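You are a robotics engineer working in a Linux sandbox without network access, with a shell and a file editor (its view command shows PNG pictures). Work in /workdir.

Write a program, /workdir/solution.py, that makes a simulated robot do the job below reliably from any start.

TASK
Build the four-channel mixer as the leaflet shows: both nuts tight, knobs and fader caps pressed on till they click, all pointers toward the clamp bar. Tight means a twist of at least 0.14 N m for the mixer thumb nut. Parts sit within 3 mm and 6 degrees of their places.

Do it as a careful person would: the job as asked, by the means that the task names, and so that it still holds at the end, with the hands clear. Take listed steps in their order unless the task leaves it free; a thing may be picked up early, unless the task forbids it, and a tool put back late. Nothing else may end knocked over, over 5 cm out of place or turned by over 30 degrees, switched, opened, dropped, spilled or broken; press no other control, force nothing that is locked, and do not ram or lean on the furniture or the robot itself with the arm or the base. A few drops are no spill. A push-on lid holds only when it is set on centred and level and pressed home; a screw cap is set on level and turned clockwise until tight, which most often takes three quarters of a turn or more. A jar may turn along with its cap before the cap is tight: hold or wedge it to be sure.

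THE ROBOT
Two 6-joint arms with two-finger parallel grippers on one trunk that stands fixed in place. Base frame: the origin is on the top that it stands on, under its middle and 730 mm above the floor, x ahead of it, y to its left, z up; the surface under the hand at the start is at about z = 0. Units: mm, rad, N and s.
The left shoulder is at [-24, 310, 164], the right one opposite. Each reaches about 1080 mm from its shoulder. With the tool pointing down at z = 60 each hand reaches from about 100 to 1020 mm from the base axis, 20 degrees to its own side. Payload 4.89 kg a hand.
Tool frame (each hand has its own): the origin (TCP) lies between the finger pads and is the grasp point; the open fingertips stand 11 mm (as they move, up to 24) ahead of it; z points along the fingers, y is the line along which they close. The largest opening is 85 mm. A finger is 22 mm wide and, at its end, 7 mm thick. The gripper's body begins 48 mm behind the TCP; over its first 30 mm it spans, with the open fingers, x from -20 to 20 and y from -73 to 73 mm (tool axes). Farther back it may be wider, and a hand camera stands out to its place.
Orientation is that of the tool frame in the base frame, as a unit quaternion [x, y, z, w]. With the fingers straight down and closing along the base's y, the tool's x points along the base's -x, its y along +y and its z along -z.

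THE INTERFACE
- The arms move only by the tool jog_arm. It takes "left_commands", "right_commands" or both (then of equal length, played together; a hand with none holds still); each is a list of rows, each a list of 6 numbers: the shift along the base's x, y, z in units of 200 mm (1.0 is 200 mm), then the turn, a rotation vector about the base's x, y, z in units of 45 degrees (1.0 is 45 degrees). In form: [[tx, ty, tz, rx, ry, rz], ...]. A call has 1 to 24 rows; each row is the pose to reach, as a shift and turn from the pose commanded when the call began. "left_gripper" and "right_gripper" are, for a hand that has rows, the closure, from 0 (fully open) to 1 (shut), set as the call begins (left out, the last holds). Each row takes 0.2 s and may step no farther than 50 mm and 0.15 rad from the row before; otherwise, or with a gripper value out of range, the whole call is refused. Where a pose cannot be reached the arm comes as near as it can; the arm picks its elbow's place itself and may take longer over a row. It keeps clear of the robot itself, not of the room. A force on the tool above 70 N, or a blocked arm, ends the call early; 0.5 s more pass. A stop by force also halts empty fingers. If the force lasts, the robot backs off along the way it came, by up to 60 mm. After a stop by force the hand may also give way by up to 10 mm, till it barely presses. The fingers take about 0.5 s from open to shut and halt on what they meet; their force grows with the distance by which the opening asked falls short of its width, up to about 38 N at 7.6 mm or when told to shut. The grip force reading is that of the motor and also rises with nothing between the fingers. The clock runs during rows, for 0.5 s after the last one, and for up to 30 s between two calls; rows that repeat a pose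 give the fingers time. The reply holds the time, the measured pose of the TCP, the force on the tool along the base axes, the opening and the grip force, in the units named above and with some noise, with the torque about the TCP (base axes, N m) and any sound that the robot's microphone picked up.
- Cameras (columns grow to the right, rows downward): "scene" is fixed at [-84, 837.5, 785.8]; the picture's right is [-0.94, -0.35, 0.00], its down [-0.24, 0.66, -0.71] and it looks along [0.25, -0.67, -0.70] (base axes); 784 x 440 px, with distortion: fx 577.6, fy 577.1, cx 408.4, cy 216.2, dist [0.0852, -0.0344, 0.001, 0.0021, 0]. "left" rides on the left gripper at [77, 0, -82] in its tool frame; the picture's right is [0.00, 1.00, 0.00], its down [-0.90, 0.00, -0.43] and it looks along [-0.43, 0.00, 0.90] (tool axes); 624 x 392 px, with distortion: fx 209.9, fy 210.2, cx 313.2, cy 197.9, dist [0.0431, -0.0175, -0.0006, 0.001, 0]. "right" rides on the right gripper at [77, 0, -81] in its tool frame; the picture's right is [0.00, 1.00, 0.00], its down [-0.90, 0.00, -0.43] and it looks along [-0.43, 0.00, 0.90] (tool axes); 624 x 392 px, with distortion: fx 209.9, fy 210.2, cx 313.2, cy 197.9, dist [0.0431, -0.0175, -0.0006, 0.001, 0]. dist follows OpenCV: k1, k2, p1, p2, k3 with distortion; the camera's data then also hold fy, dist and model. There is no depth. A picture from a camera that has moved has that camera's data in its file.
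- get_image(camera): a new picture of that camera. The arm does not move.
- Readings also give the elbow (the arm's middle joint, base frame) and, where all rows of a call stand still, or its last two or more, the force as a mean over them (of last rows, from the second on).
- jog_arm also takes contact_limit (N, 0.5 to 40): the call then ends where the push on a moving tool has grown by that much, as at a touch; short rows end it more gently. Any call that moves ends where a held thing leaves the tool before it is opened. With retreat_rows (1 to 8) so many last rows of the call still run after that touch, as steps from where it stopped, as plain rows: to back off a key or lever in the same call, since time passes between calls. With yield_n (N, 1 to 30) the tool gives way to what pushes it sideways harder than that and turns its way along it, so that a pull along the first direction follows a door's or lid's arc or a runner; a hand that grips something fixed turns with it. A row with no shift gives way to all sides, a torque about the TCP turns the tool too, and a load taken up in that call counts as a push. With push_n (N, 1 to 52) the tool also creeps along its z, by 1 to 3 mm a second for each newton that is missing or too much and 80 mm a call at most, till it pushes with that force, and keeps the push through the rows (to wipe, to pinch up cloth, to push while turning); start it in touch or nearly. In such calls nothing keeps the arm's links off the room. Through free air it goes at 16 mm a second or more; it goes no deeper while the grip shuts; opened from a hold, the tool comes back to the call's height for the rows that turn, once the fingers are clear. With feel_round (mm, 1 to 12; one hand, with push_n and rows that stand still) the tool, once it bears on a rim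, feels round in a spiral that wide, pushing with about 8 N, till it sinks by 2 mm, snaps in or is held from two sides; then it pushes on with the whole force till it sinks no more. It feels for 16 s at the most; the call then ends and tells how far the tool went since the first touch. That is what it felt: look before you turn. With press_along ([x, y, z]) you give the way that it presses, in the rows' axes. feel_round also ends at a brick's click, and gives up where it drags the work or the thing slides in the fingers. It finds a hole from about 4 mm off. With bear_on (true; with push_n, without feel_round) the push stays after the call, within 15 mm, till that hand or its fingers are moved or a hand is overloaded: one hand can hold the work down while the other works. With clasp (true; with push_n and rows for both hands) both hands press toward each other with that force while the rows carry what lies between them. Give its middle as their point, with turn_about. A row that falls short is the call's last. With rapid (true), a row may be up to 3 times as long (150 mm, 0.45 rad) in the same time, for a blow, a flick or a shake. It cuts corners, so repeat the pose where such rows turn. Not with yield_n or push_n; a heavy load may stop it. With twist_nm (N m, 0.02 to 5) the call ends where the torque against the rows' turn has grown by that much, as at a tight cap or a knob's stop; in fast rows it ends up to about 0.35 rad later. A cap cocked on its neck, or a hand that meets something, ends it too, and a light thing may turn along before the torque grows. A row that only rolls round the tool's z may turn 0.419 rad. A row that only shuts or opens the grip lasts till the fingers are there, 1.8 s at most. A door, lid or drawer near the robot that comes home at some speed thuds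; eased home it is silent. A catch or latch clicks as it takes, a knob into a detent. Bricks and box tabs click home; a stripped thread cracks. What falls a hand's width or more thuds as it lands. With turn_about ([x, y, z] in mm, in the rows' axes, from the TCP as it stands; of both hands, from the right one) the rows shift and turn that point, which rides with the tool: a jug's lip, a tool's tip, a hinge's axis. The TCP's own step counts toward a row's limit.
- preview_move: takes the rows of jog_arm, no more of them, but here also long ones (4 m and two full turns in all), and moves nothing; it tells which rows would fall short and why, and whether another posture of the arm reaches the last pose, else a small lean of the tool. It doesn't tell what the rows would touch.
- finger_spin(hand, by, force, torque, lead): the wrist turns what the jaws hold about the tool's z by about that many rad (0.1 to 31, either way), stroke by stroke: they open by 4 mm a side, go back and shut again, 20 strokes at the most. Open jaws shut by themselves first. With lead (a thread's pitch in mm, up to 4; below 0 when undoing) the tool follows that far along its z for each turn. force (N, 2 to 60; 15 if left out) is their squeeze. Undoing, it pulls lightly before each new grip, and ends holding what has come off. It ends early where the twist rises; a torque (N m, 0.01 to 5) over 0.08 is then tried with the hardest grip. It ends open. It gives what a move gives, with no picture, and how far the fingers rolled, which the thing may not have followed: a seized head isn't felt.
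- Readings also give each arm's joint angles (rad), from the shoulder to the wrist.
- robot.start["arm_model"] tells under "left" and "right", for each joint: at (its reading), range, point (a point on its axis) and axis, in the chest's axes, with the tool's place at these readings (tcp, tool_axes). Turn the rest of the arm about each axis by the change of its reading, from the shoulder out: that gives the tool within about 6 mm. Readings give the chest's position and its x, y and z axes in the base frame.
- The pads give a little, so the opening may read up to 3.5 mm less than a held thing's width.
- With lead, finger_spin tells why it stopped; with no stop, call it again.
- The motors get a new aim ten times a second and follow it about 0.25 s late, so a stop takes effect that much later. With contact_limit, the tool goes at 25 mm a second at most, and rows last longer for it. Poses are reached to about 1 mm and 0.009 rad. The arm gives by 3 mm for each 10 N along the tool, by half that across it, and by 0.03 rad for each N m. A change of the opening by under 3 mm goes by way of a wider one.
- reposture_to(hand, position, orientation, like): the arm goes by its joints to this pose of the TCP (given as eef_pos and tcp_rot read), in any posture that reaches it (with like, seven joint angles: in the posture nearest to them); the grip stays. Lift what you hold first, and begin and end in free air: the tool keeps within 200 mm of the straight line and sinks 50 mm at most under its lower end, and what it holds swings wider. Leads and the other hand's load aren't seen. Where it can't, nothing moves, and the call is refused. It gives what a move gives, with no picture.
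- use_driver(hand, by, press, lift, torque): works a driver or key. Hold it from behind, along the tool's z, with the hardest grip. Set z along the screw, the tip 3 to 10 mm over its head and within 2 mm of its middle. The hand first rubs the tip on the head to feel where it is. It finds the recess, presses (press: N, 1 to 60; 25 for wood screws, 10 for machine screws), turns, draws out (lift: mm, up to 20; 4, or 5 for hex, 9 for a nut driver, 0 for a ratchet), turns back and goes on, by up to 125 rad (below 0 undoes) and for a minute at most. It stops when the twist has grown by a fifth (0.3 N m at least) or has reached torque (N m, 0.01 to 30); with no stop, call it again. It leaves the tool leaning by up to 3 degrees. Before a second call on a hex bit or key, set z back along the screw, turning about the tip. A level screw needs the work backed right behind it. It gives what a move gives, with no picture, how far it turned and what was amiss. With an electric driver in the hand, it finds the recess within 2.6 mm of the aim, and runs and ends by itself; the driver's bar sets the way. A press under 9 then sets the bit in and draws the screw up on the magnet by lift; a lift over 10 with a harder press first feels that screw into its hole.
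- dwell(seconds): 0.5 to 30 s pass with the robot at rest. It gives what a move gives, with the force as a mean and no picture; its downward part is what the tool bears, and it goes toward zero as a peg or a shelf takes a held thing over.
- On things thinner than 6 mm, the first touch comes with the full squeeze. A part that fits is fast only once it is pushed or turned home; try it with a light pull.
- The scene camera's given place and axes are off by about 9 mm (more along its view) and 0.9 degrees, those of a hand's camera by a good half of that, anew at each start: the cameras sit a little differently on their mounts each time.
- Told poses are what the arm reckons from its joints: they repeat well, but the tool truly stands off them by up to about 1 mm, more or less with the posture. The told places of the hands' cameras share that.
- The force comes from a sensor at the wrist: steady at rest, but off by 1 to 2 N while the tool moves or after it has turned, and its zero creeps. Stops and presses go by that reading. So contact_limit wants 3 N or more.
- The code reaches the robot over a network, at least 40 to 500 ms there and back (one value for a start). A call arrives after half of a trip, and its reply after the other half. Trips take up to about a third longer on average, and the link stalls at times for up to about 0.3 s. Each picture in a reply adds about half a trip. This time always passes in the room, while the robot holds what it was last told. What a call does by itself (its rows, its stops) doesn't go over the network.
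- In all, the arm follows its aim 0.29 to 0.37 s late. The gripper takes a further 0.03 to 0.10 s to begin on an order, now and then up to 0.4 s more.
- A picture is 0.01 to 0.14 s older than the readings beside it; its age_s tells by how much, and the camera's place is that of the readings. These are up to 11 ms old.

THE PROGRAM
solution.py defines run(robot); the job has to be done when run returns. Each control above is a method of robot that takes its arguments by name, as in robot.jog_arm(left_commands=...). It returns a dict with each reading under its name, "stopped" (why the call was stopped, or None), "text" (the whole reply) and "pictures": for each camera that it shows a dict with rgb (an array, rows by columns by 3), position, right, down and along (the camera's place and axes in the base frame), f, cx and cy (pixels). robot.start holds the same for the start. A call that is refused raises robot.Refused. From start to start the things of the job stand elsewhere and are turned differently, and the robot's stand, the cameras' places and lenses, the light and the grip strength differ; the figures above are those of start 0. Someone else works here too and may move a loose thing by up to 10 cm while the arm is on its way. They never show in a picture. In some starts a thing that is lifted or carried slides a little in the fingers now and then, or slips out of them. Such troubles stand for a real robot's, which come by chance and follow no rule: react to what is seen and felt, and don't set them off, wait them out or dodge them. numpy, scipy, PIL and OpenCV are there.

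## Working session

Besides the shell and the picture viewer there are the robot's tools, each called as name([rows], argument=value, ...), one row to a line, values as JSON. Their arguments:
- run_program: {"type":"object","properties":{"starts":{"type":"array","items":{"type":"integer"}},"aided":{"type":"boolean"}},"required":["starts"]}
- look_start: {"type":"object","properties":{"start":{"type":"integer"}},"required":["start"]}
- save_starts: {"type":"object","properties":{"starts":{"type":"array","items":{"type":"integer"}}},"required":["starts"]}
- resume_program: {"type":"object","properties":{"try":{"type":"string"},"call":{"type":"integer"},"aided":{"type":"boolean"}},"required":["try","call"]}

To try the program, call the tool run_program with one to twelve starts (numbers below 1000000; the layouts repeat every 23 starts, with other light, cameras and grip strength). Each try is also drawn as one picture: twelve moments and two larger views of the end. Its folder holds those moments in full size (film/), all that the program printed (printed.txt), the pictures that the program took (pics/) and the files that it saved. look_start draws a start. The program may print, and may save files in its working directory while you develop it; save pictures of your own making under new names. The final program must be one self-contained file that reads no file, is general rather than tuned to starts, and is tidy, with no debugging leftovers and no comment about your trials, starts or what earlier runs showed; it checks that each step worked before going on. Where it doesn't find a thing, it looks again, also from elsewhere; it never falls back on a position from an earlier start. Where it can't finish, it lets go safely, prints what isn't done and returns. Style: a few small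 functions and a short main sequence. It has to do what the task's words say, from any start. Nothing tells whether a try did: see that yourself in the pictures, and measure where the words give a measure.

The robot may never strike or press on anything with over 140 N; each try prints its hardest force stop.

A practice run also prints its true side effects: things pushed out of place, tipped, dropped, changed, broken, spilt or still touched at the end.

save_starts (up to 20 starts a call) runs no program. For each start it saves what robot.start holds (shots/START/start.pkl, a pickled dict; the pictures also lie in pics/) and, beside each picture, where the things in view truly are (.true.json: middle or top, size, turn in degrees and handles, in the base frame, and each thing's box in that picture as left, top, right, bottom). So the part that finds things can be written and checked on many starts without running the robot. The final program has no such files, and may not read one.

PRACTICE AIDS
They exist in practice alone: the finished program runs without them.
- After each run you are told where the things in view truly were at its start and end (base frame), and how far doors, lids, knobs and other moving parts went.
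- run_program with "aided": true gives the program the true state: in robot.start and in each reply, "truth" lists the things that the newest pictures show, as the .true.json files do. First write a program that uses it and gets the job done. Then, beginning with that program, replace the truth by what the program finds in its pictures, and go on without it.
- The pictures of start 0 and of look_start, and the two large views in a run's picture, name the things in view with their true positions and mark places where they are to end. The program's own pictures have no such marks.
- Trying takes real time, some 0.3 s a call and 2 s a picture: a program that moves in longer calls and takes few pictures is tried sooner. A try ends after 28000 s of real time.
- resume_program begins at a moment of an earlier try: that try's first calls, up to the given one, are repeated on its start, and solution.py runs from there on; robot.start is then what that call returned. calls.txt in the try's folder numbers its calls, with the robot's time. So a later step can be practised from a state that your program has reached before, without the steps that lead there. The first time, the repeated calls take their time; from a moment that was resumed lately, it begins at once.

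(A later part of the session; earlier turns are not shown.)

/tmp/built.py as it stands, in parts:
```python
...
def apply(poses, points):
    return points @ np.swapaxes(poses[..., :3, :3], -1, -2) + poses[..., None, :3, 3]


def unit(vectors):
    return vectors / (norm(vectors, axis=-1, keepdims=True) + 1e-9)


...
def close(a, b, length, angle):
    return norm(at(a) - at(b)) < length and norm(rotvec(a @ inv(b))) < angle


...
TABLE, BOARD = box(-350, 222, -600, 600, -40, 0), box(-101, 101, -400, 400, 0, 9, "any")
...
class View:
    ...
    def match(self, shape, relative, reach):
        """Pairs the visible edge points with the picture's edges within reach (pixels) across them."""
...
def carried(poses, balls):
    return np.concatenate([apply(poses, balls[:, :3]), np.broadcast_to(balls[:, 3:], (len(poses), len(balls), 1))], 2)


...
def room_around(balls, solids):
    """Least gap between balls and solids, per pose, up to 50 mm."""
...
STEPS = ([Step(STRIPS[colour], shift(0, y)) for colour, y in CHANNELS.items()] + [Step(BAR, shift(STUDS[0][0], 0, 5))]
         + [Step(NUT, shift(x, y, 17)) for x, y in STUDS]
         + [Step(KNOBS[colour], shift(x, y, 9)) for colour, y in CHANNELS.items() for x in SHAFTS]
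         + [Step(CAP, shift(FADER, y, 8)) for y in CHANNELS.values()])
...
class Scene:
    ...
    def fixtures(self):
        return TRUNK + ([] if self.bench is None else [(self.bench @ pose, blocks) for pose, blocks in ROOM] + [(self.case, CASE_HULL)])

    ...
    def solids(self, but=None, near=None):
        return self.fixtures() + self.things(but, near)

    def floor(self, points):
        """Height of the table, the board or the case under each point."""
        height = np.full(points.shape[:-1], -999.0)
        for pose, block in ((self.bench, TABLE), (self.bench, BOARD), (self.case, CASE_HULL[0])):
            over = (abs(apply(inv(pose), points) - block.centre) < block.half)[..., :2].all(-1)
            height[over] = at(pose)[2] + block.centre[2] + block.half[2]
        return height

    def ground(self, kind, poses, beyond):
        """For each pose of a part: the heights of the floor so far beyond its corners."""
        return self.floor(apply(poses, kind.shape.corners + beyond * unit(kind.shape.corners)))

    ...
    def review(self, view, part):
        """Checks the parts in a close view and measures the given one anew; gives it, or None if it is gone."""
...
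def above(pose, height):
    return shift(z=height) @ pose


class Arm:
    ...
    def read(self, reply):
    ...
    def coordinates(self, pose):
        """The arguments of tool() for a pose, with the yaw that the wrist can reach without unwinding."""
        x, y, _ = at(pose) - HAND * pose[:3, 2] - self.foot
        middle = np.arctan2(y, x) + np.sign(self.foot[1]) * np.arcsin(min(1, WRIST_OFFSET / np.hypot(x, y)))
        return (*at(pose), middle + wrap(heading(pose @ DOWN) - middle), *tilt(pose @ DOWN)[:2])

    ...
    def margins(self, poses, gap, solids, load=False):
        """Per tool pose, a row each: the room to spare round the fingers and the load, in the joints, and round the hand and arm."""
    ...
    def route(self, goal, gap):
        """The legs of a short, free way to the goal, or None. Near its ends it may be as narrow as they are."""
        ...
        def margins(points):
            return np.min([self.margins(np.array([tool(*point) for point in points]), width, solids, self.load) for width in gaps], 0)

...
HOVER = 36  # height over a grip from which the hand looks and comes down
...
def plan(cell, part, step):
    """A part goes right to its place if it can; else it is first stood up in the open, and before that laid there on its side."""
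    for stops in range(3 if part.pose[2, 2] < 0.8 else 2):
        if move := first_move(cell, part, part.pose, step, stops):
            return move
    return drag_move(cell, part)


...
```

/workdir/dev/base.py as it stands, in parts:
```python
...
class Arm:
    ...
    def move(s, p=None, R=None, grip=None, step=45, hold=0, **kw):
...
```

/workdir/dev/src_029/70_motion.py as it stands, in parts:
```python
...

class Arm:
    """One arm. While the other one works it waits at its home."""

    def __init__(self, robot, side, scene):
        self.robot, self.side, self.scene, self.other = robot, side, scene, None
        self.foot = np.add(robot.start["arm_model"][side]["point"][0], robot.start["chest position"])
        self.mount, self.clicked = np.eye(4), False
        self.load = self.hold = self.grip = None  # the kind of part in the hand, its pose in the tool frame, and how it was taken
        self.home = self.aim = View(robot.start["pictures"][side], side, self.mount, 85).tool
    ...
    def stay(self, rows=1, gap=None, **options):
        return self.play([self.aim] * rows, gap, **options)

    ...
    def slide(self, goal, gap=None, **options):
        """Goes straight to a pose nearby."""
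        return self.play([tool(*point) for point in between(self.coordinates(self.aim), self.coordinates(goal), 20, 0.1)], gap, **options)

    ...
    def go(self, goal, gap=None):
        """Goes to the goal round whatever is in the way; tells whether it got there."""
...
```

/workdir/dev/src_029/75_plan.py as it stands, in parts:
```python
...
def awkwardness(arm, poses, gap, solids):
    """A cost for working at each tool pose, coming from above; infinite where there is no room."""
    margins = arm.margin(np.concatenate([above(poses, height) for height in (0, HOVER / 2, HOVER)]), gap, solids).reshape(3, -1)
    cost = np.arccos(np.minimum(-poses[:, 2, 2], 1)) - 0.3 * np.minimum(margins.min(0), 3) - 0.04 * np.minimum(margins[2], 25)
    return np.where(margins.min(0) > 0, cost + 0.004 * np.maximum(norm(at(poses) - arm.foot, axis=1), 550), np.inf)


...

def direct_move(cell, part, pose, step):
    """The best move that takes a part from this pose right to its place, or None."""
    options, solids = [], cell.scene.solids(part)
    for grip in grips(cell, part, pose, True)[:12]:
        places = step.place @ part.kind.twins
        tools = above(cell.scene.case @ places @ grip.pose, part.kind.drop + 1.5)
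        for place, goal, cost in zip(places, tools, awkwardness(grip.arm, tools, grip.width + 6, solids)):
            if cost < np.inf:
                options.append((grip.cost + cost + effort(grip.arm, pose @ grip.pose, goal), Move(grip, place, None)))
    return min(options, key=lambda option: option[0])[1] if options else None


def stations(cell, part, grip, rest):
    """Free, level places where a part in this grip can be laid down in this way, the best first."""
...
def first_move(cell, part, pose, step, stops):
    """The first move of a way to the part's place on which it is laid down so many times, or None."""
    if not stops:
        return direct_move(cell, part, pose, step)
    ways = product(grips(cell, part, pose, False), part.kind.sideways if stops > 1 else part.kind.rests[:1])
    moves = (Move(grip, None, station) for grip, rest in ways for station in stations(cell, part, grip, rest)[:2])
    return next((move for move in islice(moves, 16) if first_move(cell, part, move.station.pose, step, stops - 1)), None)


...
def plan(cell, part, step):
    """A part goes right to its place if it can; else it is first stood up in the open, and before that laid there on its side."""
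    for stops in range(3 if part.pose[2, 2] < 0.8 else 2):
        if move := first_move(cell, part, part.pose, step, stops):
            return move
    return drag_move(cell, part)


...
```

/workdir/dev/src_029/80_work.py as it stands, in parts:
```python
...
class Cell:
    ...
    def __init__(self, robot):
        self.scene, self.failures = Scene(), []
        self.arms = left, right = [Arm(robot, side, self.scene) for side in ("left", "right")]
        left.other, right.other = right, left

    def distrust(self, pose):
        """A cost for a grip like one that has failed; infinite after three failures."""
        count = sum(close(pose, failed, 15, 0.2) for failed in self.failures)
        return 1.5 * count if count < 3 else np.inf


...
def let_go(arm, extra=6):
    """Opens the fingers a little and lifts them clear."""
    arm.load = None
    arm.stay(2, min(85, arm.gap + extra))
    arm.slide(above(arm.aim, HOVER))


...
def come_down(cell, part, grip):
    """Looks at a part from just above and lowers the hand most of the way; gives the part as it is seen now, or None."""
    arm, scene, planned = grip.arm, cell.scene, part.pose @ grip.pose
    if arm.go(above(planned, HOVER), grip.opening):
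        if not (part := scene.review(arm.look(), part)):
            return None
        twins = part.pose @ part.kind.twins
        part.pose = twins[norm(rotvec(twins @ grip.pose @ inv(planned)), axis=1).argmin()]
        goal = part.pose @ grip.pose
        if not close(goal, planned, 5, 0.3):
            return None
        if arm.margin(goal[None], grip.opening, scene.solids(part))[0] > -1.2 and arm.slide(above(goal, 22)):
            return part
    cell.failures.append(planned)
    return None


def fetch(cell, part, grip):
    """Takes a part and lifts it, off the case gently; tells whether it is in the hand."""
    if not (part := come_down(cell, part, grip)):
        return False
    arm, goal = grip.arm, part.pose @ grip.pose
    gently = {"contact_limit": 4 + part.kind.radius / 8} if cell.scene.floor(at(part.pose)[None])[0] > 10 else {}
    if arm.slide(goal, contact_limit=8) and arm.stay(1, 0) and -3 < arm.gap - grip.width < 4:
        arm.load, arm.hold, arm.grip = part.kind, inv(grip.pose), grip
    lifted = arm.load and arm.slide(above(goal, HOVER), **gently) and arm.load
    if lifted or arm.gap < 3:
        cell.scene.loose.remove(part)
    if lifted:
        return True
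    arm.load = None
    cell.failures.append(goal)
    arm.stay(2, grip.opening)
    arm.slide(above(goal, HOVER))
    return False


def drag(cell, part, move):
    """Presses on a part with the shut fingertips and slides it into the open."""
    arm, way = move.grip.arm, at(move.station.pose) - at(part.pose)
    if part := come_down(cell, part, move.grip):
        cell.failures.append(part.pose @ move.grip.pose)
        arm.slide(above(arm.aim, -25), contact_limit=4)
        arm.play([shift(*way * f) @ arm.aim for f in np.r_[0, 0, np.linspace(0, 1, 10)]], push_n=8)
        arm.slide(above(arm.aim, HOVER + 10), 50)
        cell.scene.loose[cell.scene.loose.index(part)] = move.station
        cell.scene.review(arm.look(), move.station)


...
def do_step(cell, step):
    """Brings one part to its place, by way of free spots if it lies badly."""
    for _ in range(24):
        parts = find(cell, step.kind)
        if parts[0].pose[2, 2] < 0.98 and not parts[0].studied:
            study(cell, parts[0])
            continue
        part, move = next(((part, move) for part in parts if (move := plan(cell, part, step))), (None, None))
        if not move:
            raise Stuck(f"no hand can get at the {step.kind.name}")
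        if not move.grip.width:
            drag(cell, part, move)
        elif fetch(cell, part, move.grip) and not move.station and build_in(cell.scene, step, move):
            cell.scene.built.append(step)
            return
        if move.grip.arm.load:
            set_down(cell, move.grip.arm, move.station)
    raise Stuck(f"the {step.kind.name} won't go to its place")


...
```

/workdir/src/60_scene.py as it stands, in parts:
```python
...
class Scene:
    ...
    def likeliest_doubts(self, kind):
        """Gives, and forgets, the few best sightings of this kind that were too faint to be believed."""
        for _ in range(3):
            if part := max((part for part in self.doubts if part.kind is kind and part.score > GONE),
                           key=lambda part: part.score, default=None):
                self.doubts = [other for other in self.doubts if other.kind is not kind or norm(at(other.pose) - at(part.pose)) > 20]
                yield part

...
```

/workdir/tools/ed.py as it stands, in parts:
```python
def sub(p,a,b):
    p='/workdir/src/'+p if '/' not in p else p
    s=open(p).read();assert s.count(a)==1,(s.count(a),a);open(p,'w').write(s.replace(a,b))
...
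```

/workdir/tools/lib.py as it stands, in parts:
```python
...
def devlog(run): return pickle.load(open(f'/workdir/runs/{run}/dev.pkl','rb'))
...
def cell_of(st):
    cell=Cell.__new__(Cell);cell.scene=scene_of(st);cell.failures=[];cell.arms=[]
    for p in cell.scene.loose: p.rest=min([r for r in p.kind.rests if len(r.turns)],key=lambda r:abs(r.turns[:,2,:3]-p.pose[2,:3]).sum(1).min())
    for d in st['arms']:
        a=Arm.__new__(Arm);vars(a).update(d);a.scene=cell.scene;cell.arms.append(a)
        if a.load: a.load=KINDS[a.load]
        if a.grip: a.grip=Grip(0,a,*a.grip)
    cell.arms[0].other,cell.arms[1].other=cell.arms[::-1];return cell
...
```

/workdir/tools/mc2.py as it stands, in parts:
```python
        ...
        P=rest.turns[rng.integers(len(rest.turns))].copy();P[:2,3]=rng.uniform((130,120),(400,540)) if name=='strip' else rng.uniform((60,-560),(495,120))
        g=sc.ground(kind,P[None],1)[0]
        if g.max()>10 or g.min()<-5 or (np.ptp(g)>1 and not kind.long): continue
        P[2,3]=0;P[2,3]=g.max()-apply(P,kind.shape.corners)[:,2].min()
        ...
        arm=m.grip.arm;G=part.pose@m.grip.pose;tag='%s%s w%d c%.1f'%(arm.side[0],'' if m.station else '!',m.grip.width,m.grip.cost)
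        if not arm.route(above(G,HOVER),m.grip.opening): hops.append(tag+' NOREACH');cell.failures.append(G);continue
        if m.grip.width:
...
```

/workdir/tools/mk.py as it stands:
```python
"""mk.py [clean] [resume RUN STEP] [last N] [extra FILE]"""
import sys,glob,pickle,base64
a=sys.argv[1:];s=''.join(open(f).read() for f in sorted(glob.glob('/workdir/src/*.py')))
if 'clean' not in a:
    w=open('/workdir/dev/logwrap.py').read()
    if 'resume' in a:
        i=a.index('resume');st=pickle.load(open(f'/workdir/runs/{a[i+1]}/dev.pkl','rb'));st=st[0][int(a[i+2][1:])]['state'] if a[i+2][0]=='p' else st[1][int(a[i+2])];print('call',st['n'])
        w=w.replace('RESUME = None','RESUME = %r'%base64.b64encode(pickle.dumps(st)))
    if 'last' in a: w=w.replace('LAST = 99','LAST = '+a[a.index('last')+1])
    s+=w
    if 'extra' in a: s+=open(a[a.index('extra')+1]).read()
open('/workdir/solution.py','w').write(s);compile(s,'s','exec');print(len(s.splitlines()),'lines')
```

```bash
cd /workdir; cat > tools/drops.py <<'EOF'
import sys,glob,re
for f in sorted(glob.glob(f'/workdir/runs/{sys.argv[1]}*/log.txt')):
    print(f.split('/')[-2]);t=open(f).read()
    for seg in re.split(r'(?=   # DROP|=== STEP)',t):
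        if not seg.startswith('   # DROP'): continue
        name=re.match(r'   # DROP (.*?) from',seg)[1];plans=re.findall(r'# plan .*? (\[.*?\]) s(\S+) (E\(.*?\))? ?(\S+ ?\S*)',seg)
        print('  ',name,'looks',len(re.findall(r'PIC \w+ find',seg)),'study',len(re.findall(r'PIC \w+ study',seg)),'plans',len(plans),'fail',re.findall(r'# (\w+) FAILED',seg) or '','LEAN' if 'leant' in seg else '',*(plans[0] if plans else [seg.split('\n')[0][-90:]]))
EOF
python tools/drops.py 030
```

```text
030_start24
   red strip looks 1 study 2 plans 3 fail ['line_up', 'build_in', 'fetch']  [291.1 352.4 27.6 y-23 t84] 0.58 E(-1.0 0.1 -0.3 y0.0 T83) left w8
   red strip looks 1 study 0 plans 1 fail ['line_up', 'build_in']  [242.9 117.7 88.0 y-32 t0] 0.75 E(-0.1 -0.3 0.0 y0.4 T0) left w37
   yellow strip looks 1 study 0 plans 1 fail ['line_up', 'build_in']  [284.5 163.1 43.0 y-0 t0] 0.69 E(-0.5 0.1 0.0 y-0.1 T0) left w8
   yellow strip looks 1 study 2 plans 1 fail   [178.7 -54.4 40.1 y-72 t18] 0.60 E(-0.8 -0.5 -1.5 y-1.2 T19) right w37
   green strip looks 2 study 4 plans 3 fail ['line_up', 'build_in']  [252.4 212.9 51.7 y66 t78] 0.57 E(-0.8 -0.3 0.1 y0.0 T79) left w34
   clamp bar looks 1 study 0 plans 1 fail ['line_up', 'build_in']  [345.2 8.5 59.0 y172 t0] 0.81 E(1.2 0.5 0.0 y-0.7 T0) right w16
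   clamp bar looks 1 study 0 plans 4 fail ['fetch', 'fetch']  [342.1 -59.9 59.0 y151 t0] 0.59 E(far) right w16
030_start29
   red strip looks 1 study 0 plans 1 fail   [135.7 80.6 34.0 y-83 t0] 0.83 E(-0.3 -0.4 0.0 y0.3 T0) left w37
   yellow strip looks 2 study 8 plans 4 fail ['line_up', 'build_in', 'fetch', 'fetch', 'fetch']  [348.8 97.7 25.5 y-30 t115] 0.51 E(0.1 -0.6 -0.1 y0.0 T115) left w34
   yellow strip looks 1 study 4 plans 4 fail ['fetch']  [146.0 45.8 23.4 y-32 t87] 0.60 E(-0.3 -0.7 0.0 y0.0 T86) left w8
   green strip looks 1 study 2 plans 1 fail   [118.5 152.2 18.6 y59 t84] 0.55 E(0.3 -0.8 -0.3 y0.0 T83) left w8
   green strip looks 1 study 2 plans 3 fail ['fetch']  [137.3 136.1 18.6 y97 t84] 0.57 E(0.2 -0.9 -0.3 y0.0 T83) left w8
   blue strip looks 1 study 2 plans 1 fail ['line_up', 'build_in']  [305.0 89.8 27.4 y3 t83] 0.62 E(0.4 -0.1 -0.6 y0.0 T83) left w8
   blue strip looks 1 study 2 plans 2 fail   [304.9 88.7 27.6 y2 t84] 0.65 E(0.2 -0.3 -0.3 y0.0 T83) left w8
   clamp bar looks 1 study 0 plans 1 fail   [322.3 -314.5 14.0 y23 t0] 0.69 E(-0.7 0.5 0.0 y-0.2 T0) right w16
030_start31
   red strip looks 1 study 2 plans 2 fail ['line_up', 'build_in']  [286.8 200.2 27.6 y21 t84] 0.63 E(-0.1 -0.4 -0.3 y0.0 T83) left w8
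   yellow strip looks 1 study 2 plans 2 fail ['line_up', 'build_in']  [308.9 31.0 27.6 y1 t84] 0.63 E(0.0 0.0 -0.3 y0.0 T83) left w8
   yellow strip looks 0 study 0 plans 0 fail ['line_up']     # DROP yellow strip from [290.9 -98.1 114.9 y-0 t0] TRUE [([291.0, -98.0, 46.0], 0)]
   green strip looks 1 study 2 plans 2 fail ['line_up', 'build_in']  [251.0 16.6 27.6 y-16 t84] 0.60 E(-0.8 -0.7 -0.3 y0.0 T83) left w8
   green strip looks 1 study 2 plans 1 fail ['line_up', 'build_in']  [289.4 62.6 64.9 y94 t32] 0.69 E(-0.8 -1.2 0.2 y0.0 T32) left w37
   clamp bar looks 1 study 0 plans 1 fail   [337.7 -381.5 14.0 y17 t0] 0.75 E(-1.3 1.5 -0.0 y0.2 T0) right w16
   clamp bar looks 1 study 0 plans 3 fail ['line_up', 'build_in', 'fetch']  [338.0 -245.5 14.0 y6 t0] 0.54 E(far) right w16
030_start33
   red strip looks 1 study 2 plans 1 fail ['line_up', 'build_in']  [291.0 260.4 43.0 y151 t0] 0.77 E(0.0 -0.6 -0.0 y0.0 T0) left w37
   red strip looks 11 study 2 plans 2 fail ['line_up', 'build_in']  [272.1 156.5 72.2 y73 t84] 0.62 E(-1.4 -0.3 0.3 y0.0 T84) left w8
   green strip looks 1 study 0 plans 1 fail ['line_up', 'build_in']  [309.6 138.0 88.0 y-43 t0] 0.77 E(-0.4 -0.0 -0.0 y-0.3 T0) left w37
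   green strip looks 1 study 2 plans 3 fail ['line_up', 'build_in', 'fetch']  [309.1 178.3 27.3 y-0 t88] 0.62 E(-1.0 -0.7 -0.0 y0.0 T87) left w8
   blue strip looks 2 study 12 plans 6 fail   [149.6 40.9 23.9 y-45 t88] 0.55 E(-0.3 -0.9 0.6 y0.0 T88) left w8
   clamp bar looks 1 study 0 plans 1 fail   [251.5 -194.3 14.0 y-131 t0] 0.78 E(0.5 -0.3 -0.0 y0.1 T0) right w16
```

```bash
cd /workdir && cat > tools/seg.sh <<'EOF'
#!/bin/bash
# seg.sh RUN dropindex [width]
awk -v k=$2 '/# DROP/{d++} /=== STEP/{if(d==k) exit} d==k' /workdir/runs/$1/log.txt | grep -E "DROP|# review|# plan|FAILED|NONE|stopped|leant|fetch g=0|# admit" | grep -v "line_up FAILED\|build_in FAILED\|set_down\|lower" | sed -e 's/ F \[\(.*\)\] Tz [-0-9.]*/ F[\1]/' -e 's/stopped in row \([0-9]*\) ([a-z]* hand): the force on the tool changed.*/CONTACT/' -e 's/head pan.*\] |\?//' -e 's/# review.*-> /rev /' -e 's/missing \[\]//' | grep -v "rev True" | cut -c1-${3:-170}
EOF
chmod +x tools/seg.sh; tools/seg.sh 030_start29 2; echo; tools/seg.sh 030_start29 3; echo; tools/seg.sh 030_start33 5
```

```text
   # DROP yellow strip from [300.0 0.0 200.0 y-0 t3] TRUE [([345.0, 92.0, 29.0], 115)]
   # admit yellow strip [277.2 -30.0 72.6 y-1 t84] s0.55 E(far) 
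   # admit yellow strip [370.7 104.1 37.8 y149 t31] s0.47 E(far) 
   rev False  (6s cpu)
   rev False missing ['yellow strip'] (12s cpu)
   # admit yellow strip [349.2 97.9 24.8 y-28 t113] s0.61 E(0.4 -0.4 -1.1 y0.0 T115) 
   # admit yellow strip [348.4 97.0 24.5 y-27 t116] s0.52 E(-0.2 -1.2 -1.0 y0.0 T115) 
   # admit yellow strip [348.8 97.7 25.5 y-30 t115] s0.51 E(0.1 -0.6 -0.1 y0.0 T115) 
   # plan yellow strip [348.8 97.7 25.5 y-30 t115] s0.51 E(0.1 -0.6 -0.1 y0.0 T115) left w34 o46 c5.9 [328.2 97.7 49.5 y-31 t17] -> [153.8 61.0 18.4 y-82 t84] (6s cpu)
   # admit yellow strip [348.9 97.7 25.6 y-30 t115] s0.47 E(0.2 -0.6 -0.0 y0.0 T115) 
89 217s l fetch contact_limit=8 n=2 [328.1 99.0 69.1 y-31 t16] gap 46.1 F[-0.8, 0.4, -0.6] CONTACT
   # fetch FAILED 
   # plan yellow strip [348.9 97.7 25.6 y-30 t115] s0.47 E(0.2 -0.6 -0.0 y0.0 T115) left w34 o46 c5.8 [324.3 99.7 49.0 y-26 t21] -> [153.8 61.0 18.4 y-82 t84] (6s cpu)
   # admit yellow strip [349.0 97.3 25.3 y-29 t116] s0.42 E(0.3 0.1 -0.2 y0.0 T112) 
95 231s l fetch contact_limit=8 n=2 [325.4 100.8 70.8 y-26 t21] gap 46.1 F[-0.1, 0.3, -0.2] CONTACT
   # fetch FAILED 
   # plan yellow strip [349.0 97.3 25.3 y-29 t116] s0.42 E(0.3 0.1 -0.2 y0.0 T112) left w34 o46 c7.2 [328.6 97.4 49.4 y-31 t17] -> [153.8 61.0 18.4 y-82 t84] (6s cpu)
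   # admit yellow strip [349.6 99.6 29.1 y-28 t96] s0.51 E(2.8 2.6 0.9 y0.0 T107) 
   rev False  (5s cpu)
   # fetch FAILED (5s cpu)
   # admit yellow strip [353.5 96.3 38.5 y7 t117] s0.44 E(7.1 0.0 13.1 y0.0 T107) 
   # admit yellow strip [347.8 98.2 24.6 y-31 t109] s0.67 E(1.0 1.6 -1.9 y0.0 T107) 
   rev False  (6s cpu)
   # admit yellow strip [346.7 96.9 26.4 y-28 t107] s0.49 E(0.1 0.2 -0.3 y0.0 T107) 
   # admit yellow strip [346.9 96.9 26.5 y-28 t106] s0.51 E(0.3 0.1 -0.3 y0.0 T107) 
   # plan yellow strip [346.9 96.9 26.5 y-28 t106] s0.51 E(0.3 0.1 -0.3 y0.0 T107) left w34 o46 c6.1 [328.3 90.9 47.8 y-32 t17] -> [134.1 117.6 18.3 y-61 t84] (6s cpu)
   # admit yellow strip [346.8 97.0 26.5 y-28 t107] s0.46 E(0.1 0.3 -0.2 y0.0 T107) 
112 289s l fetch g=0.0 n=1 [327.8 91.9 47.3 y-31 t17] gap 34.1 F[-0.5, 0.2, 0.2] 

   # DROP yellow strip from [158.7 93.8 109.3 y-54 t15] TRUE [([151.0, 53.0, 23.0], 86)]
   # admit yellow strip [142.8 43.6 24.9 y-28 t74] s0.60 E(-3.6 -3.2 -0.3 y0.0 T86) 
   # admit yellow strip [145.7 45.7 24.5 y-32 t86] s0.65 E(-0.6 -0.9 0.8 y0.0 T86) 
   # admit yellow strip [146.0 45.8 23.4 y-32 t87] s0.60 E(-0.3 -0.7 0.0 y0.0 T86) 
   # plan yellow strip [146.0 45.8 23.4 y-32 t87] s0.60 E(-0.3 -0.7 0.0 y0.0 T86) left w8 o20 c4.0 [87.2 71.3 42.6 y-126 t5] -> [137.9 130.0 18.3 y-91 t84] (5s cpu)
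   # admit yellow strip [145.8 45.7 23.4 y-32 t86] s0.59 E(-0.5 -0.9 -0.2 y0.0 T86) 
127 331s l fetch g=0.0 n=1 [87.2 71.9 42.9 y-126 t6] gap 7.9 F[0.0, -1.1, -0.1] 
   # admit yellow strip [138.3 129.6 18.3 y-92 t84] s0.66 E(0.3 0.4 -0.6 y0.0 T83) 
   # admit yellow strip [138.0 129.4 18.6 y-91 t84] s0.61 E(-0.0 0.2 -0.3 y0.0 T83) 
   # plan yellow strip [138.0 129.4 18.6 y-91 t84] s0.61 E(-0.0 0.2 -0.3 y0.0 T83) left w8 o20 c5.1 [116.1 187.6 37.5 y0 t25] -> [136.4 77.2 33.6 y-82 t0] 
   # admit yellow strip [138.1 129.4 18.6 y-91 t84] s0.62 E(0.0 0.2 -0.3 y0.0 T83) 
142 366s l fetch g=0.0 n=1 [116.1 187.4 38.0 y1 t25] gap 9.1 F[-0.6, 0.0, 0.7] 
   # plan yellow strip [136.4 76.8 33.6 y-82 t0] s1.00 E(8.3 -0.2 -16.4 y7.6 T5) left w37 o49 c0.6 [136.4 76.8 51.5 y-82 t0] -> place 
   # admit yellow strip [128.8 75.9 34.0 y-90 t0] s0.75 E(-0.2 -0.1 -0.0 y0.2 T0) 
   # fetch FAILED 
   # plan yellow strip [128.8 75.9 34.0 y-90 t0] s0.75 E(-0.2 -0.1 -0.0 y0.2 T0) left w37 o49 c0.3 [128.8 75.9 51.9 y-90 t0] -> place 
   # admit yellow strip [128.8 75.9 34.0 y-90 t0] s0.74 E(-0.2 -0.1 -0.0 y0.2 T0) 
155 391s l fetch g=0.0 n=1 [128.0 76.6 52.1 y-90 t0] gap 36.7 F[1.0, 0.2, 0.7] 

   # DROP blue strip from [168.1 40.7 109.5 y-12 t33] TRUE [([156.0, 47.0, 23.0], 88)]
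   # admit blue strip [150.2 43.7 25.1 y-54 t97] s0.52 E(0.2 1.9 3.0 y0.0 T88) 
   # admit blue strip [149.6 41.0 23.8 y-45 t88] s0.57 E(-0.3 -0.8 0.5 y0.0 T88) 
   # admit blue strip [149.6 40.9 23.9 y-45 t88] s0.55 E(-0.3 -0.9 0.6 y0.0 T88) 
   # plan blue strip [149.6 40.9 23.9 y-45 t88] s0.55 E(-0.3 -0.9 0.6 y0.0 T88) left w8 o20 c3.8 [98.1 78.9 43.0 y-139 t5] -> [306.5 243.4 27.7 y-26 t84] (5s cpu)
   # admit blue strip [149.2 40.7 24.2 y-45 t88] s0.57 E(-0.7 -1.1 0.8 y0.0 T88) 
235 554s l fetch g=0.0 n=1 [98.5 78.9 42.9 y-139 t5] gap 7.9 F[-0.2, 0.1, 0.2] 
   # admit blue strip [307.3 243.3 27.7 y-26 t84] s0.61 E(-0.3 -0.5 -0.1 y0.0 T83) 
   # admit blue strip [306.8 243.2 27.7 y-26 t84] s0.57 E(-0.7 -0.6 -0.1 y0.0 T83) 
   # plan blue strip [306.8 243.2 27.7 y-26 t84] s0.57 E(-0.7 -0.6 -0.1 y0.0 T83) left w8 o20 c4.1 [242.8 250.7 48.8 y-116 t24] -> [323.0 251.6 43.0 y100 t0] 
   # admit blue strip [306.8 243.4 27.7 y-26 t84] s0.52 E(-0.7 -0.5 -0.1 y0.0 T83) 
250 588s l fetch g=0.0 n=1 [243.8 251.5 48.4 y-116 t24] gap 7.9 F[0.1, 0.2, -0.4] 
   # route NONE [242.9 251.2 84.8 y-116 t24] -> [315.2 188.4 86.1 y10 t60] 
   # route NONE [242.9 251.2 84.8 y-116 t24] -> [315.2 188.4 86.1 y10 t60] 
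   # admit blue strip [307.4 242.9 27.7 y-26 t84] s0.60 E(-0.1 0.0 -0.2 y0.0 T83) 
   # admit blue strip [306.7 242.8 27.7 y-26 t84] s0.55 E(-0.8 -0.1 -0.2 y0.0 T83) 
   # plan blue strip [306.7 242.8 27.7 y-26 t84] s0.55 E(-0.8 -0.1 -0.2 y0.0 T83) left w8 o20 c4.1 [242.8 251.1 48.6 y-116 t24] -> [323.0 251.6 43.0 y100 t0] 
   # admit blue strip [306.7 242.8 27.7 y-26 t84] s0.52 E(-0.7 -0.1 -0.2 y0.0 T83) 
265 623s l fetch g=0.0 n=1 [243.0 252.3 48.4 y-116 t24] gap 7.9 F[-0.7, 0.0, 0.4] 
   # route NONE [242.8 251.3 84.6 y-116 t24] -> [315.2 188.4 86.1 y10 t60] 
   # route NONE [242.8 251.3 84.6 y-116 t24] -> [315.2 188.4 86.1 y10 t60] 
   # admit blue strip [306.8 243.1 27.7 y-26 t83] s0.59 E(-0.7 -0.7 -0.2 y0.0 T83) 
   # admit blue strip [306.3 243.2 27.7 y-26 t83] s0.55 E(-1.3 -0.6 -0.2 y0.0 T83) 
   # plan blue strip [306.3 243.2 27.7 y-26 t83] s0.55 E(-1.3 -0.6 -0.2 y0.0 T83) left w8 o20 c4.1 [242.3 251.1 48.7 y-116 t23] -> [323.0 251.6 43.0 y100 t0] 
   # admit blue strip [306.3 243.4 27.7 y-26 t83] s0.50 E(-1.2 -0.4 -0.2 y0.0 T83) 
280 657s l fetch g=0.0 n=1 [242.1 251.5 48.8 y-116 t23] gap 7.9 F[-0.3, 0.1, 0.1] 
   # route NONE [242.3 251.4 84.7 y-116 t23] -> [315.2 188.4 86.1 y10 t60] 
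   # route NONE [242.3 251.4 84.7 y-116 t23] -> [315.2 188.4 86.1 y10 t60] 
   # admit blue strip [307.3 243.4 27.7 y-26 t84] s0.61 E(-0.2 -0.5 -0.2 y0.0 T83) 
   rev False missing ['blue strip'] 
   # admit blue strip [303.4 325.0 27.6 y-27 t84] s0.70 E(-1.0 -0.9 -0.3 y0.0 T83) 
   # admit blue strip [304.4 325.5 27.6 y-27 t84] s0.55 E(-0.0 -0.4 -0.3 y0.0 T83) 
   # admit blue strip [304.4 325.2 27.6 y-27 t84] s0.51 E(-0.1 -0.7 -0.3 y0.0 T83) 
   # plan blue strip [304.4 325.2 27.6 y-27 t84] s0.51 E(-0.1 -0.7 -0.3 y0.0 T83) left w8 o20 c4.5 [237.5 328.1 42.2 y-117 t54] -> [146.3 114.6 33.8 y-91 t0] 
   # admit blue strip [304.1 325.3 27.6 y-27 t84] s0.55 E(-0.3 -0.6 -0.3 y0.0 T83) 
301 706s l fetch g=0.0 n=1 [236.9 328.8 42.4 y-117 t54] gap 7.9 F[0.6, 0.5, 0.5] 
   # plan blue strip [144.4 113.3 33.8 y-91 t0] s1.00 E(-1.6 -0.7 -20.2 y-0.4 T1) left w37 o49 c0.6 [144.3 113.3 51.7 y-91 t0] -> place 
   # admit blue strip [145.0 112.9 33.8 y-92 t0] s0.77 E(-1.0 -1.1 -0.2 y-0.8 T0) 
312 730s l fetch g=0.0 n=1 [145.4 113.7 52.2 y-91 t1] gap 36.7 F[1.1, -1.2, 0.7] 
```

```bash
cd /workdir && tools/seg.sh 030_start24 7 150; tools/seg.sh 030_start31 7 150;  tools/seg.sh 030_start33 2 150 | head -4; cat > /tmp/a.py <<'EOF'
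exec(open('/workdir/tools/lib.py').read())
run='030_start33';P=devlog(run)[0];n=max(k for k in P if k<250);cell=cell_of(P[n]['state']);sc=cell.scene
part=[p for p in sc.loose if 'blue strip'==p.kind.name][0];m=plan(cell,part,STEPS[3]);arm=m.grip.arm
sc.loose.remove(part);arm.load,arm.hold,arm.gap=part.kind,inv(m.grip.pose),8;arm.aim=above(part.pose@m.grip.pose,HOVER)
goal=above(m.station.pose@m.grip.pose,20);print(np.round(arm.coordinates(goal),2),arm.route(goal,8))
print(arm.margins(np.array([arm.aim]+[above(goal,h) for h in (-15,0,20,40,60,80,120)]),8,sc.solids(),True).round())
EOF
python /tmp/a.py
```

```text
   # DROP clamp bar from [343.4 -2.5 119.3 y68 t0] TRUE [([355.0, -34.0, 59.0], 180)]
   # admit clamp bar [342.1 -59.9 59.0 y151 t0] s0.59 E(far) 
   # plan clamp bar [342.1 -59.9 59.0 y151 t0] s0.59 E(far) right w16 o28 c1.5 [343.5 -57.3 81.4 y61 t0] -> [298.2 -150.2 14.2 y100 t0] (4s cpu)
   # admit clamp bar [342.1 -59.4 59.0 y151 t0] s0.40 E(far) 
246 503s r fetch contact_limit=8 n=2 [344.6 -57.2 89.5 y61 t0] gap 28.1 F[1.4, -1.0, -1.8] CONTACT
   # fetch FAILED 
   # plan clamp bar [342.1 -59.4 59.0 y151 t0] s0.40 E(far) right w16 o28 c1.7 [329.8 -81.2 82.9 y61 t0] -> [298.2 -150.2 14.2 y100 t0] (4s cpu)
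   # admit clamp bar [356.2 -32.0 55.1 y150 t5] s0.63 E(1.2 2.0 -3.9 y0.0 T180) 
   # fetch FAILED 
   # plan clamp bar [356.2 -32.0 55.1 y150 t5] s0.63 E(1.2 2.0 -3.9 y0.0 T180) right w16 o28 c2.5 [371.4 -9.2 81.1 y60 t5] -> [298.2 -150.2 14.2 y100 
   # admit clamp bar [355.6 -33.5 58.6 y150 t3] s0.70 E(0.6 0.5 -0.4 y0.0 T180) 
255 522s r fetch g=0.0 n=1 [370.7 -9.9 84.3 y60 t3] gap 15.9 F[-0.1, 0.6, -0.1] 
   # plan clamp bar [297.7 -150.6 14.2 y100 t0] s1.00 E(0.7 0.4 -20.8 y0.0 T177) right w16 o28 c0.6 [297.6 -150.6 36.6 y10 t0] -> place 
   # admit clamp bar [298.9 -150.5 14.0 y-80 t0] s0.77 E(1.9 0.5 -0.0 y0.0 T180) 
266 538s r fetch g=0.0 n=1 [298.9 -150.2 36.7 y10 t0] gap 15.9 F[-0.1, 0.6, 0.5] 
   # DROP clamp bar from [344.2 -249.4 122.2 y99 t0] TRUE [([340.0, -251.0, 51.0], 20)]
   # admit clamp bar [338.0 -245.5 14.0 y6 t0] s0.54 E(far) 
   # plan clamp bar [338.0 -245.5 14.0 y6 t0] s0.54 E(far) right w16 o28 c1.8 [340.7 -270.4 37.9 y96 t0] -> [287.1 86.1 14.2 y80 t0] 
   # admit clamp bar [337.8 -245.6 14.0 y6 t0] s0.57 E(far) 
221 453s r fetch g=0.0 n=1 [341.0 -269.3 37.9 y96 t0] gap 15.6 F[0.0, 0.6, 0.2] 
   # plan clamp bar [287.1 86.1 14.2 y80 t0] s1.00 E(far) right w16 o28 c0.6 [287.1 86.1 36.7 y170 t0] -> place 
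   # admit clamp bar [278.8 86.1 13.9 y-99 t1] s0.70 E(-1.2 -0.9 -0.1 y-0.1 T0) 
   # fetch FAILED 
   # plan clamp bar [278.8 86.1 13.9 y81 t1] s0.70 E(-1.2 -0.9 -0.1 y-0.1 T0) right w16 o28 c0.9 [278.6 86.5 36.3 y171 t1] -> place 
   # admit clamp bar [278.9 86.1 14.0 y81 t0] s0.76 E(-1.1 -0.9 -0.0 y-0.1 T0) 
235 472s r fetch g=0.0 n=1 [278.0 86.7 37.0 y171 t0] gap 16.0 F[0.5, 0.0, 0.5] 
   # DROP red strip from [292.2 133.8 135.0 y-140 t6] TRUE [([281.0, 154.0, 71.0], 84)]
   # admit red strip [272.2 156.2 71.5 y74 t82] s0.56 E(-1.3 -0.6 -0.5 y0.0 T84) 
   # admit red strip [272.5 156.1 71.5 y73 t84] s0.65 E(-1.1 -0.6 -0.3 y0.0 T84) 
   # admit red strip [272.1 156.5 72.2 y73 t84] s0.62 E(-1.4 -0.3 0.3 y0.0 T84) 
[315.19 188.36  86.14   0.17   0.18  -1.03] None
[[ 35.   4.  19.  39.  49.  49.  49.  49.]
 [120.  10.   5.   1.   3.  10.  21.  56.]
 [ 92.   5.   7.  24.  53.  87.  92.  92.]
 [ 84.  68.  79.  84.  84.  84.  84.  84.]
 [185.  33.  41.  53.  66.  79.  92. 115.]
 [650. 548. 567. 582. 577. 575. 572. 569.]]
```

```bash
cd /workdir && python - <<'EOF'
exec(open('tools/ed.py').read())
sub('70_motion.py','''class Arm:''','''def withdrawn(poses, height):
    """Tool poses raised by this height, with the finger pads keeping to their planes."""
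    across, raised = poses[..., :3, 1], poses.copy()
    way = (0, 0, 1) - across * across[..., 2:]
    raised[..., :3, 3] += height * way / way[..., 2:]
    return raised


class Arm:''')
sub('75_plan.py',"np.concatenate([above(poses, height) for height in (0, HOVER / 2, HOVER)])","np.concatenate([withdrawn(poses, height) for height in (0, HOVER / 2, HOVER)])")
sub('75_plan.py','''def direct_move(''','''def can_carry(part, grip, pose, goal):
    """Whether a part, lifted from a pose in this grip, has a free way to the goal."""
    arm, scene = copy(grip.arm), copy(grip.arm.scene)
    scene.loose = [other for other in scene.loose if other is not part]
    arm.scene, arm.aim, arm.gap, arm.load, arm.hold = scene, above(pose @ grip.pose, HOVER), grip.width, part.kind, inv(grip.pose)
    return bool(arm.route(goal @ grip.pose, grip.width))


def direct_move(''')
sub('75_plan.py','''    return min(options, key=lambda option: option[0])[1] if options else None


def stations''','''    moves = (move for _, move in sorted(options, key=lambda option: option[0])[:6])
    return next((move for move in moves if can_carry(part, move.grip, pose, above(cell.scene.case @ move.place, part.kind.rise))), None)


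def stations''')
sub('75_plan.py','''    return next((move for move in islice(moves, 16) if first_move(cell, part, move.station.pose, step, stops - 1)), None)
''','''    for move in islice(moves, 16):
        if first_move(cell, part, move.station.pose, step, stops - 1) and can_carry(part, move.grip, pose, above(move.station.pose, 20)):
            return move
''')
sub('80_work.py','''        """A cost for a grip like one that has failed; infinite after three failures."""
        count = sum(close(pose, failed, 15, 0.2) for failed in self.failures)''','''        """A cost for a grip like one that has been tried for this step before; infinite after three times."""
        count = sum(close(pose, earlier, 15, 0.2) for earlier in self.tried)''')
sub('80_work.py',"arm.go(above(planned, HOVER), grip.opening)","arm.go(withdrawn(planned, HOVER), grip.opening)")
sub('80_work.py',"> -1.2 and arm.slide(above(goal, 22)):","> -1.2 and arm.slide(withdrawn(goal, 22)):")
sub('80_work.py','''    arm, goal = grip.arm, part.pose @ grip.pose
''','''    arm, goal = grip.arm, part.pose @ grip.pose
    cell.tried.append(goal)
''')
sub('80_work.py','''    cell.failures.append(goal)
    arm.stay(2, grip.opening)
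    arm.slide(above(goal, HOVER))''','''    arm.stay(2, grip.opening)
    arm.slide(withdrawn(goal, HOVER))''')
sub('80_work.py',"    arm.slide(above(arm.aim, HOVER))\n","    arm.slide(withdrawn(arm.aim, HOVER))\n")
sub('80_work.py',"arm.slide(above(arm.aim, -25), contact_limit=4)","arm.slide(withdrawn(arm.aim, -25), contact_limit=4)")
sub('80_work.py',"arm.slide(above(arm.aim, HOVER + 10), 50)","arm.slide(withdrawn(arm.aim, HOVER + 10), 50)")
sub('80_work.py','''if it lies badly."""
''','''if it lies badly."""
    cell.tried = []
''')
EOF
sed -i 's/\.failures/.tried/g' src/*.py dev/logwrap.py tools/*.py; grep -n "tried" src/*.py; cat tools/pl.py | head -30
python - <<'EOF'
s=open('/workdir/tools/mc2.py').read()
s=s.replace("""        g=sc.ground(kind,P[None],1)[0]
""","""        if 'lean' in sys.argv:
            rest=kind.rests[int(rng.choice([j for j,r in enumerate(kind.rests) if r.handicap==0.05]))]
            P=rest.turns[rng.integers(len(rest.turns))]@kind.twins[rng.integers(len(kind.twins))]
            out=unit(P[:3,2]*[1,1,0]);k=np.argmax(abs(out))
            if abs(out[k])<0.93 and not kind.long: continue
            q=rng.uniform((-101,-400,0),(101,400 if kind.long else 100,0));q[k]=np.sign(out[k])*(BOARD.half[k]+(0 if kind.long else 9));P[:3,3]=apply(sc.bench,q[None])[0]
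            c=apply(P,kind.shape.corners);P[2,3]+=(sc.floor(c)-c[:,2]).max()
            if P[2,3]<45 and room_around(carried(above(P,22)[None],kind.balls),sc.fixtures())[0]>8: break
            continue
        g=sc.ground(kind,P[None],1)[0]
""").replace("arm.route(above(G,HOVER),m.grip.opening)","arm.route(withdrawn(G,HOVER),m.grip.opening)")
open('/workdir/tools/mc2.py','w').write(s)
EOF
nproc; (timeout 560 python tools/mc2.py nut 25 1 lean > /tmp/m1 2>&1 & timeout 560 python tools/mc2.py knob 25 1 lean > /tmp/m2 2>&1 & timeout 560 python tools/mc2.py cap 25 1 lean > /tmp/m3 2>&1 & timeout 560 python tools/mc2.py strip 25 1 lean > /tmp/m4 2>&1 & wait); cat /tmp/m[1-4] | cut -c1-220
```

```text
src/80_work.py:9:        self.scene, self.tried = Scene(), []
src/80_work.py:14:        """A cost for a grip like one that has been tried for this step before; infinite after three times."""
src/80_work.py:15:        count = sum(close(pose, earlier, 15, 0.2) for earlier in self.tried)
src/80_work.py:165:    cell.tried.append(planned)
src/80_work.py:174:    cell.tried.append(goal)
src/80_work.py:193:        cell.tried.append(part.pose @ move.grip.pose)
src/80_work.py:235:    cell.tried += [above(arm.aim, -HOVER)] * 3
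src/80_work.py:382:    cell.tried = []
exec(open('/workdir/tools/fake.py').read().split("VERB=")[0])
def mkcell(n,built=0):
  case,bench,parts=pickle.load(open(f'/workdir/dev/sc0/scene{n}.pkl','rb'));R=Fake(n);cell=Cell(R);sc=cell.scene;sc.case,sc.bench=case,bench
  sc.loose=[Part(KINDS[k],p,None,[],s) for k,p,s in parts];sc.built=STEPS[:built]
  sc.loose=[p for p in sc.loose if any(s.kind is p.kind for s in STEPS[built:])]
  for a in cell.arms: a.home=a.aim=tool(330, at(sc.bench)[1] + 400 * np.sign(a.foot[1]), 250)
  return cell
2
nut  bad 0 of 25 time mean 8 max 15
15 BAD 13 casey -68 [ 183. -430.   13.] x [-0.3  0.9 -0.2] z [-0.6  0.   0.8] ['NOPLAN'] 27s
22 BAD 13 casey -68 [ 183. -431.   14.] x [-0.5  0.8 -0.2] z [-0.5 -0.1  0.8] ['NOPLAN'] 15s
knob  bad 2 of 25 time mean 8 max 51
cap  bad 0 of 25 time mean 6 max 35
strip  bad 0 of 25 time mean 7 max 38
```

```bash
cd /workdir && python - <<'EOF'
exec(open('tools/ed.py').read())
sub('75_plan.py',"range(3 if part.pose[2, 2] < 0.8 else 2)","range(3)")
EOF
(timeout 560 python tools/mc2.py knob 25 1 lean only [15,22] > /tmp/m1 2>&1; timeout 400 python tools/mc2.py strip 30 5 tip >> /tmp/m1 2>&1 ) & (timeout 560 python tools/fake.py 0 3 9 18 21 > /tmp/m2 2>&1) ; wait; cut -c1-200 /tmp/m1; grep -v " at \[" /tmp/m2 | cut -c1-200
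```

```text
knob  bad 0 of 25 time mean 10 max 10
4 ok  0 casey -68 [365. 128.  28.] x [-0.1 -1.   0. ] z [ 1.  -0.1  0.1] ['l w0 c4.5', 'l w0 c4.5', 'l w0 c4.5', 'l w8 c3.9', 'l w8 c4.1', 'l! w37 c0.8'] 84s
strip tip bad 0 of 30 time mean 8 max 84
== 0
The mixer is built.
   sim 696 calls 350 pics 100 cpu 54
== 3
The mixer is built.
   sim 687 calls 335 pics 90 cpu 40
== 9
The mixer is built.
   sim 713 calls 346 pics 96 cpu 42
== 18
The mixer is built.
   sim 711 calls 355 pics 98 cpu 54
== 21
The mixer is built.
   sim 683 calls 334 pics 94 cpu 70
```

```bash
cd /workdir && sed -i 's/^PER_STEP = .*/PER_STEP = lambda n: 1/; s/limit.\] = 2600/limit'"'"'] = 3200/' dev/stress.py && grep -n "limit\|^PER" dev/stress.py && python tools/mk.py extra dev/stress.py
```

```text
3:_S['limit'] = 3200
5:PER_STEP = lambda n: 1
1640 lines
```

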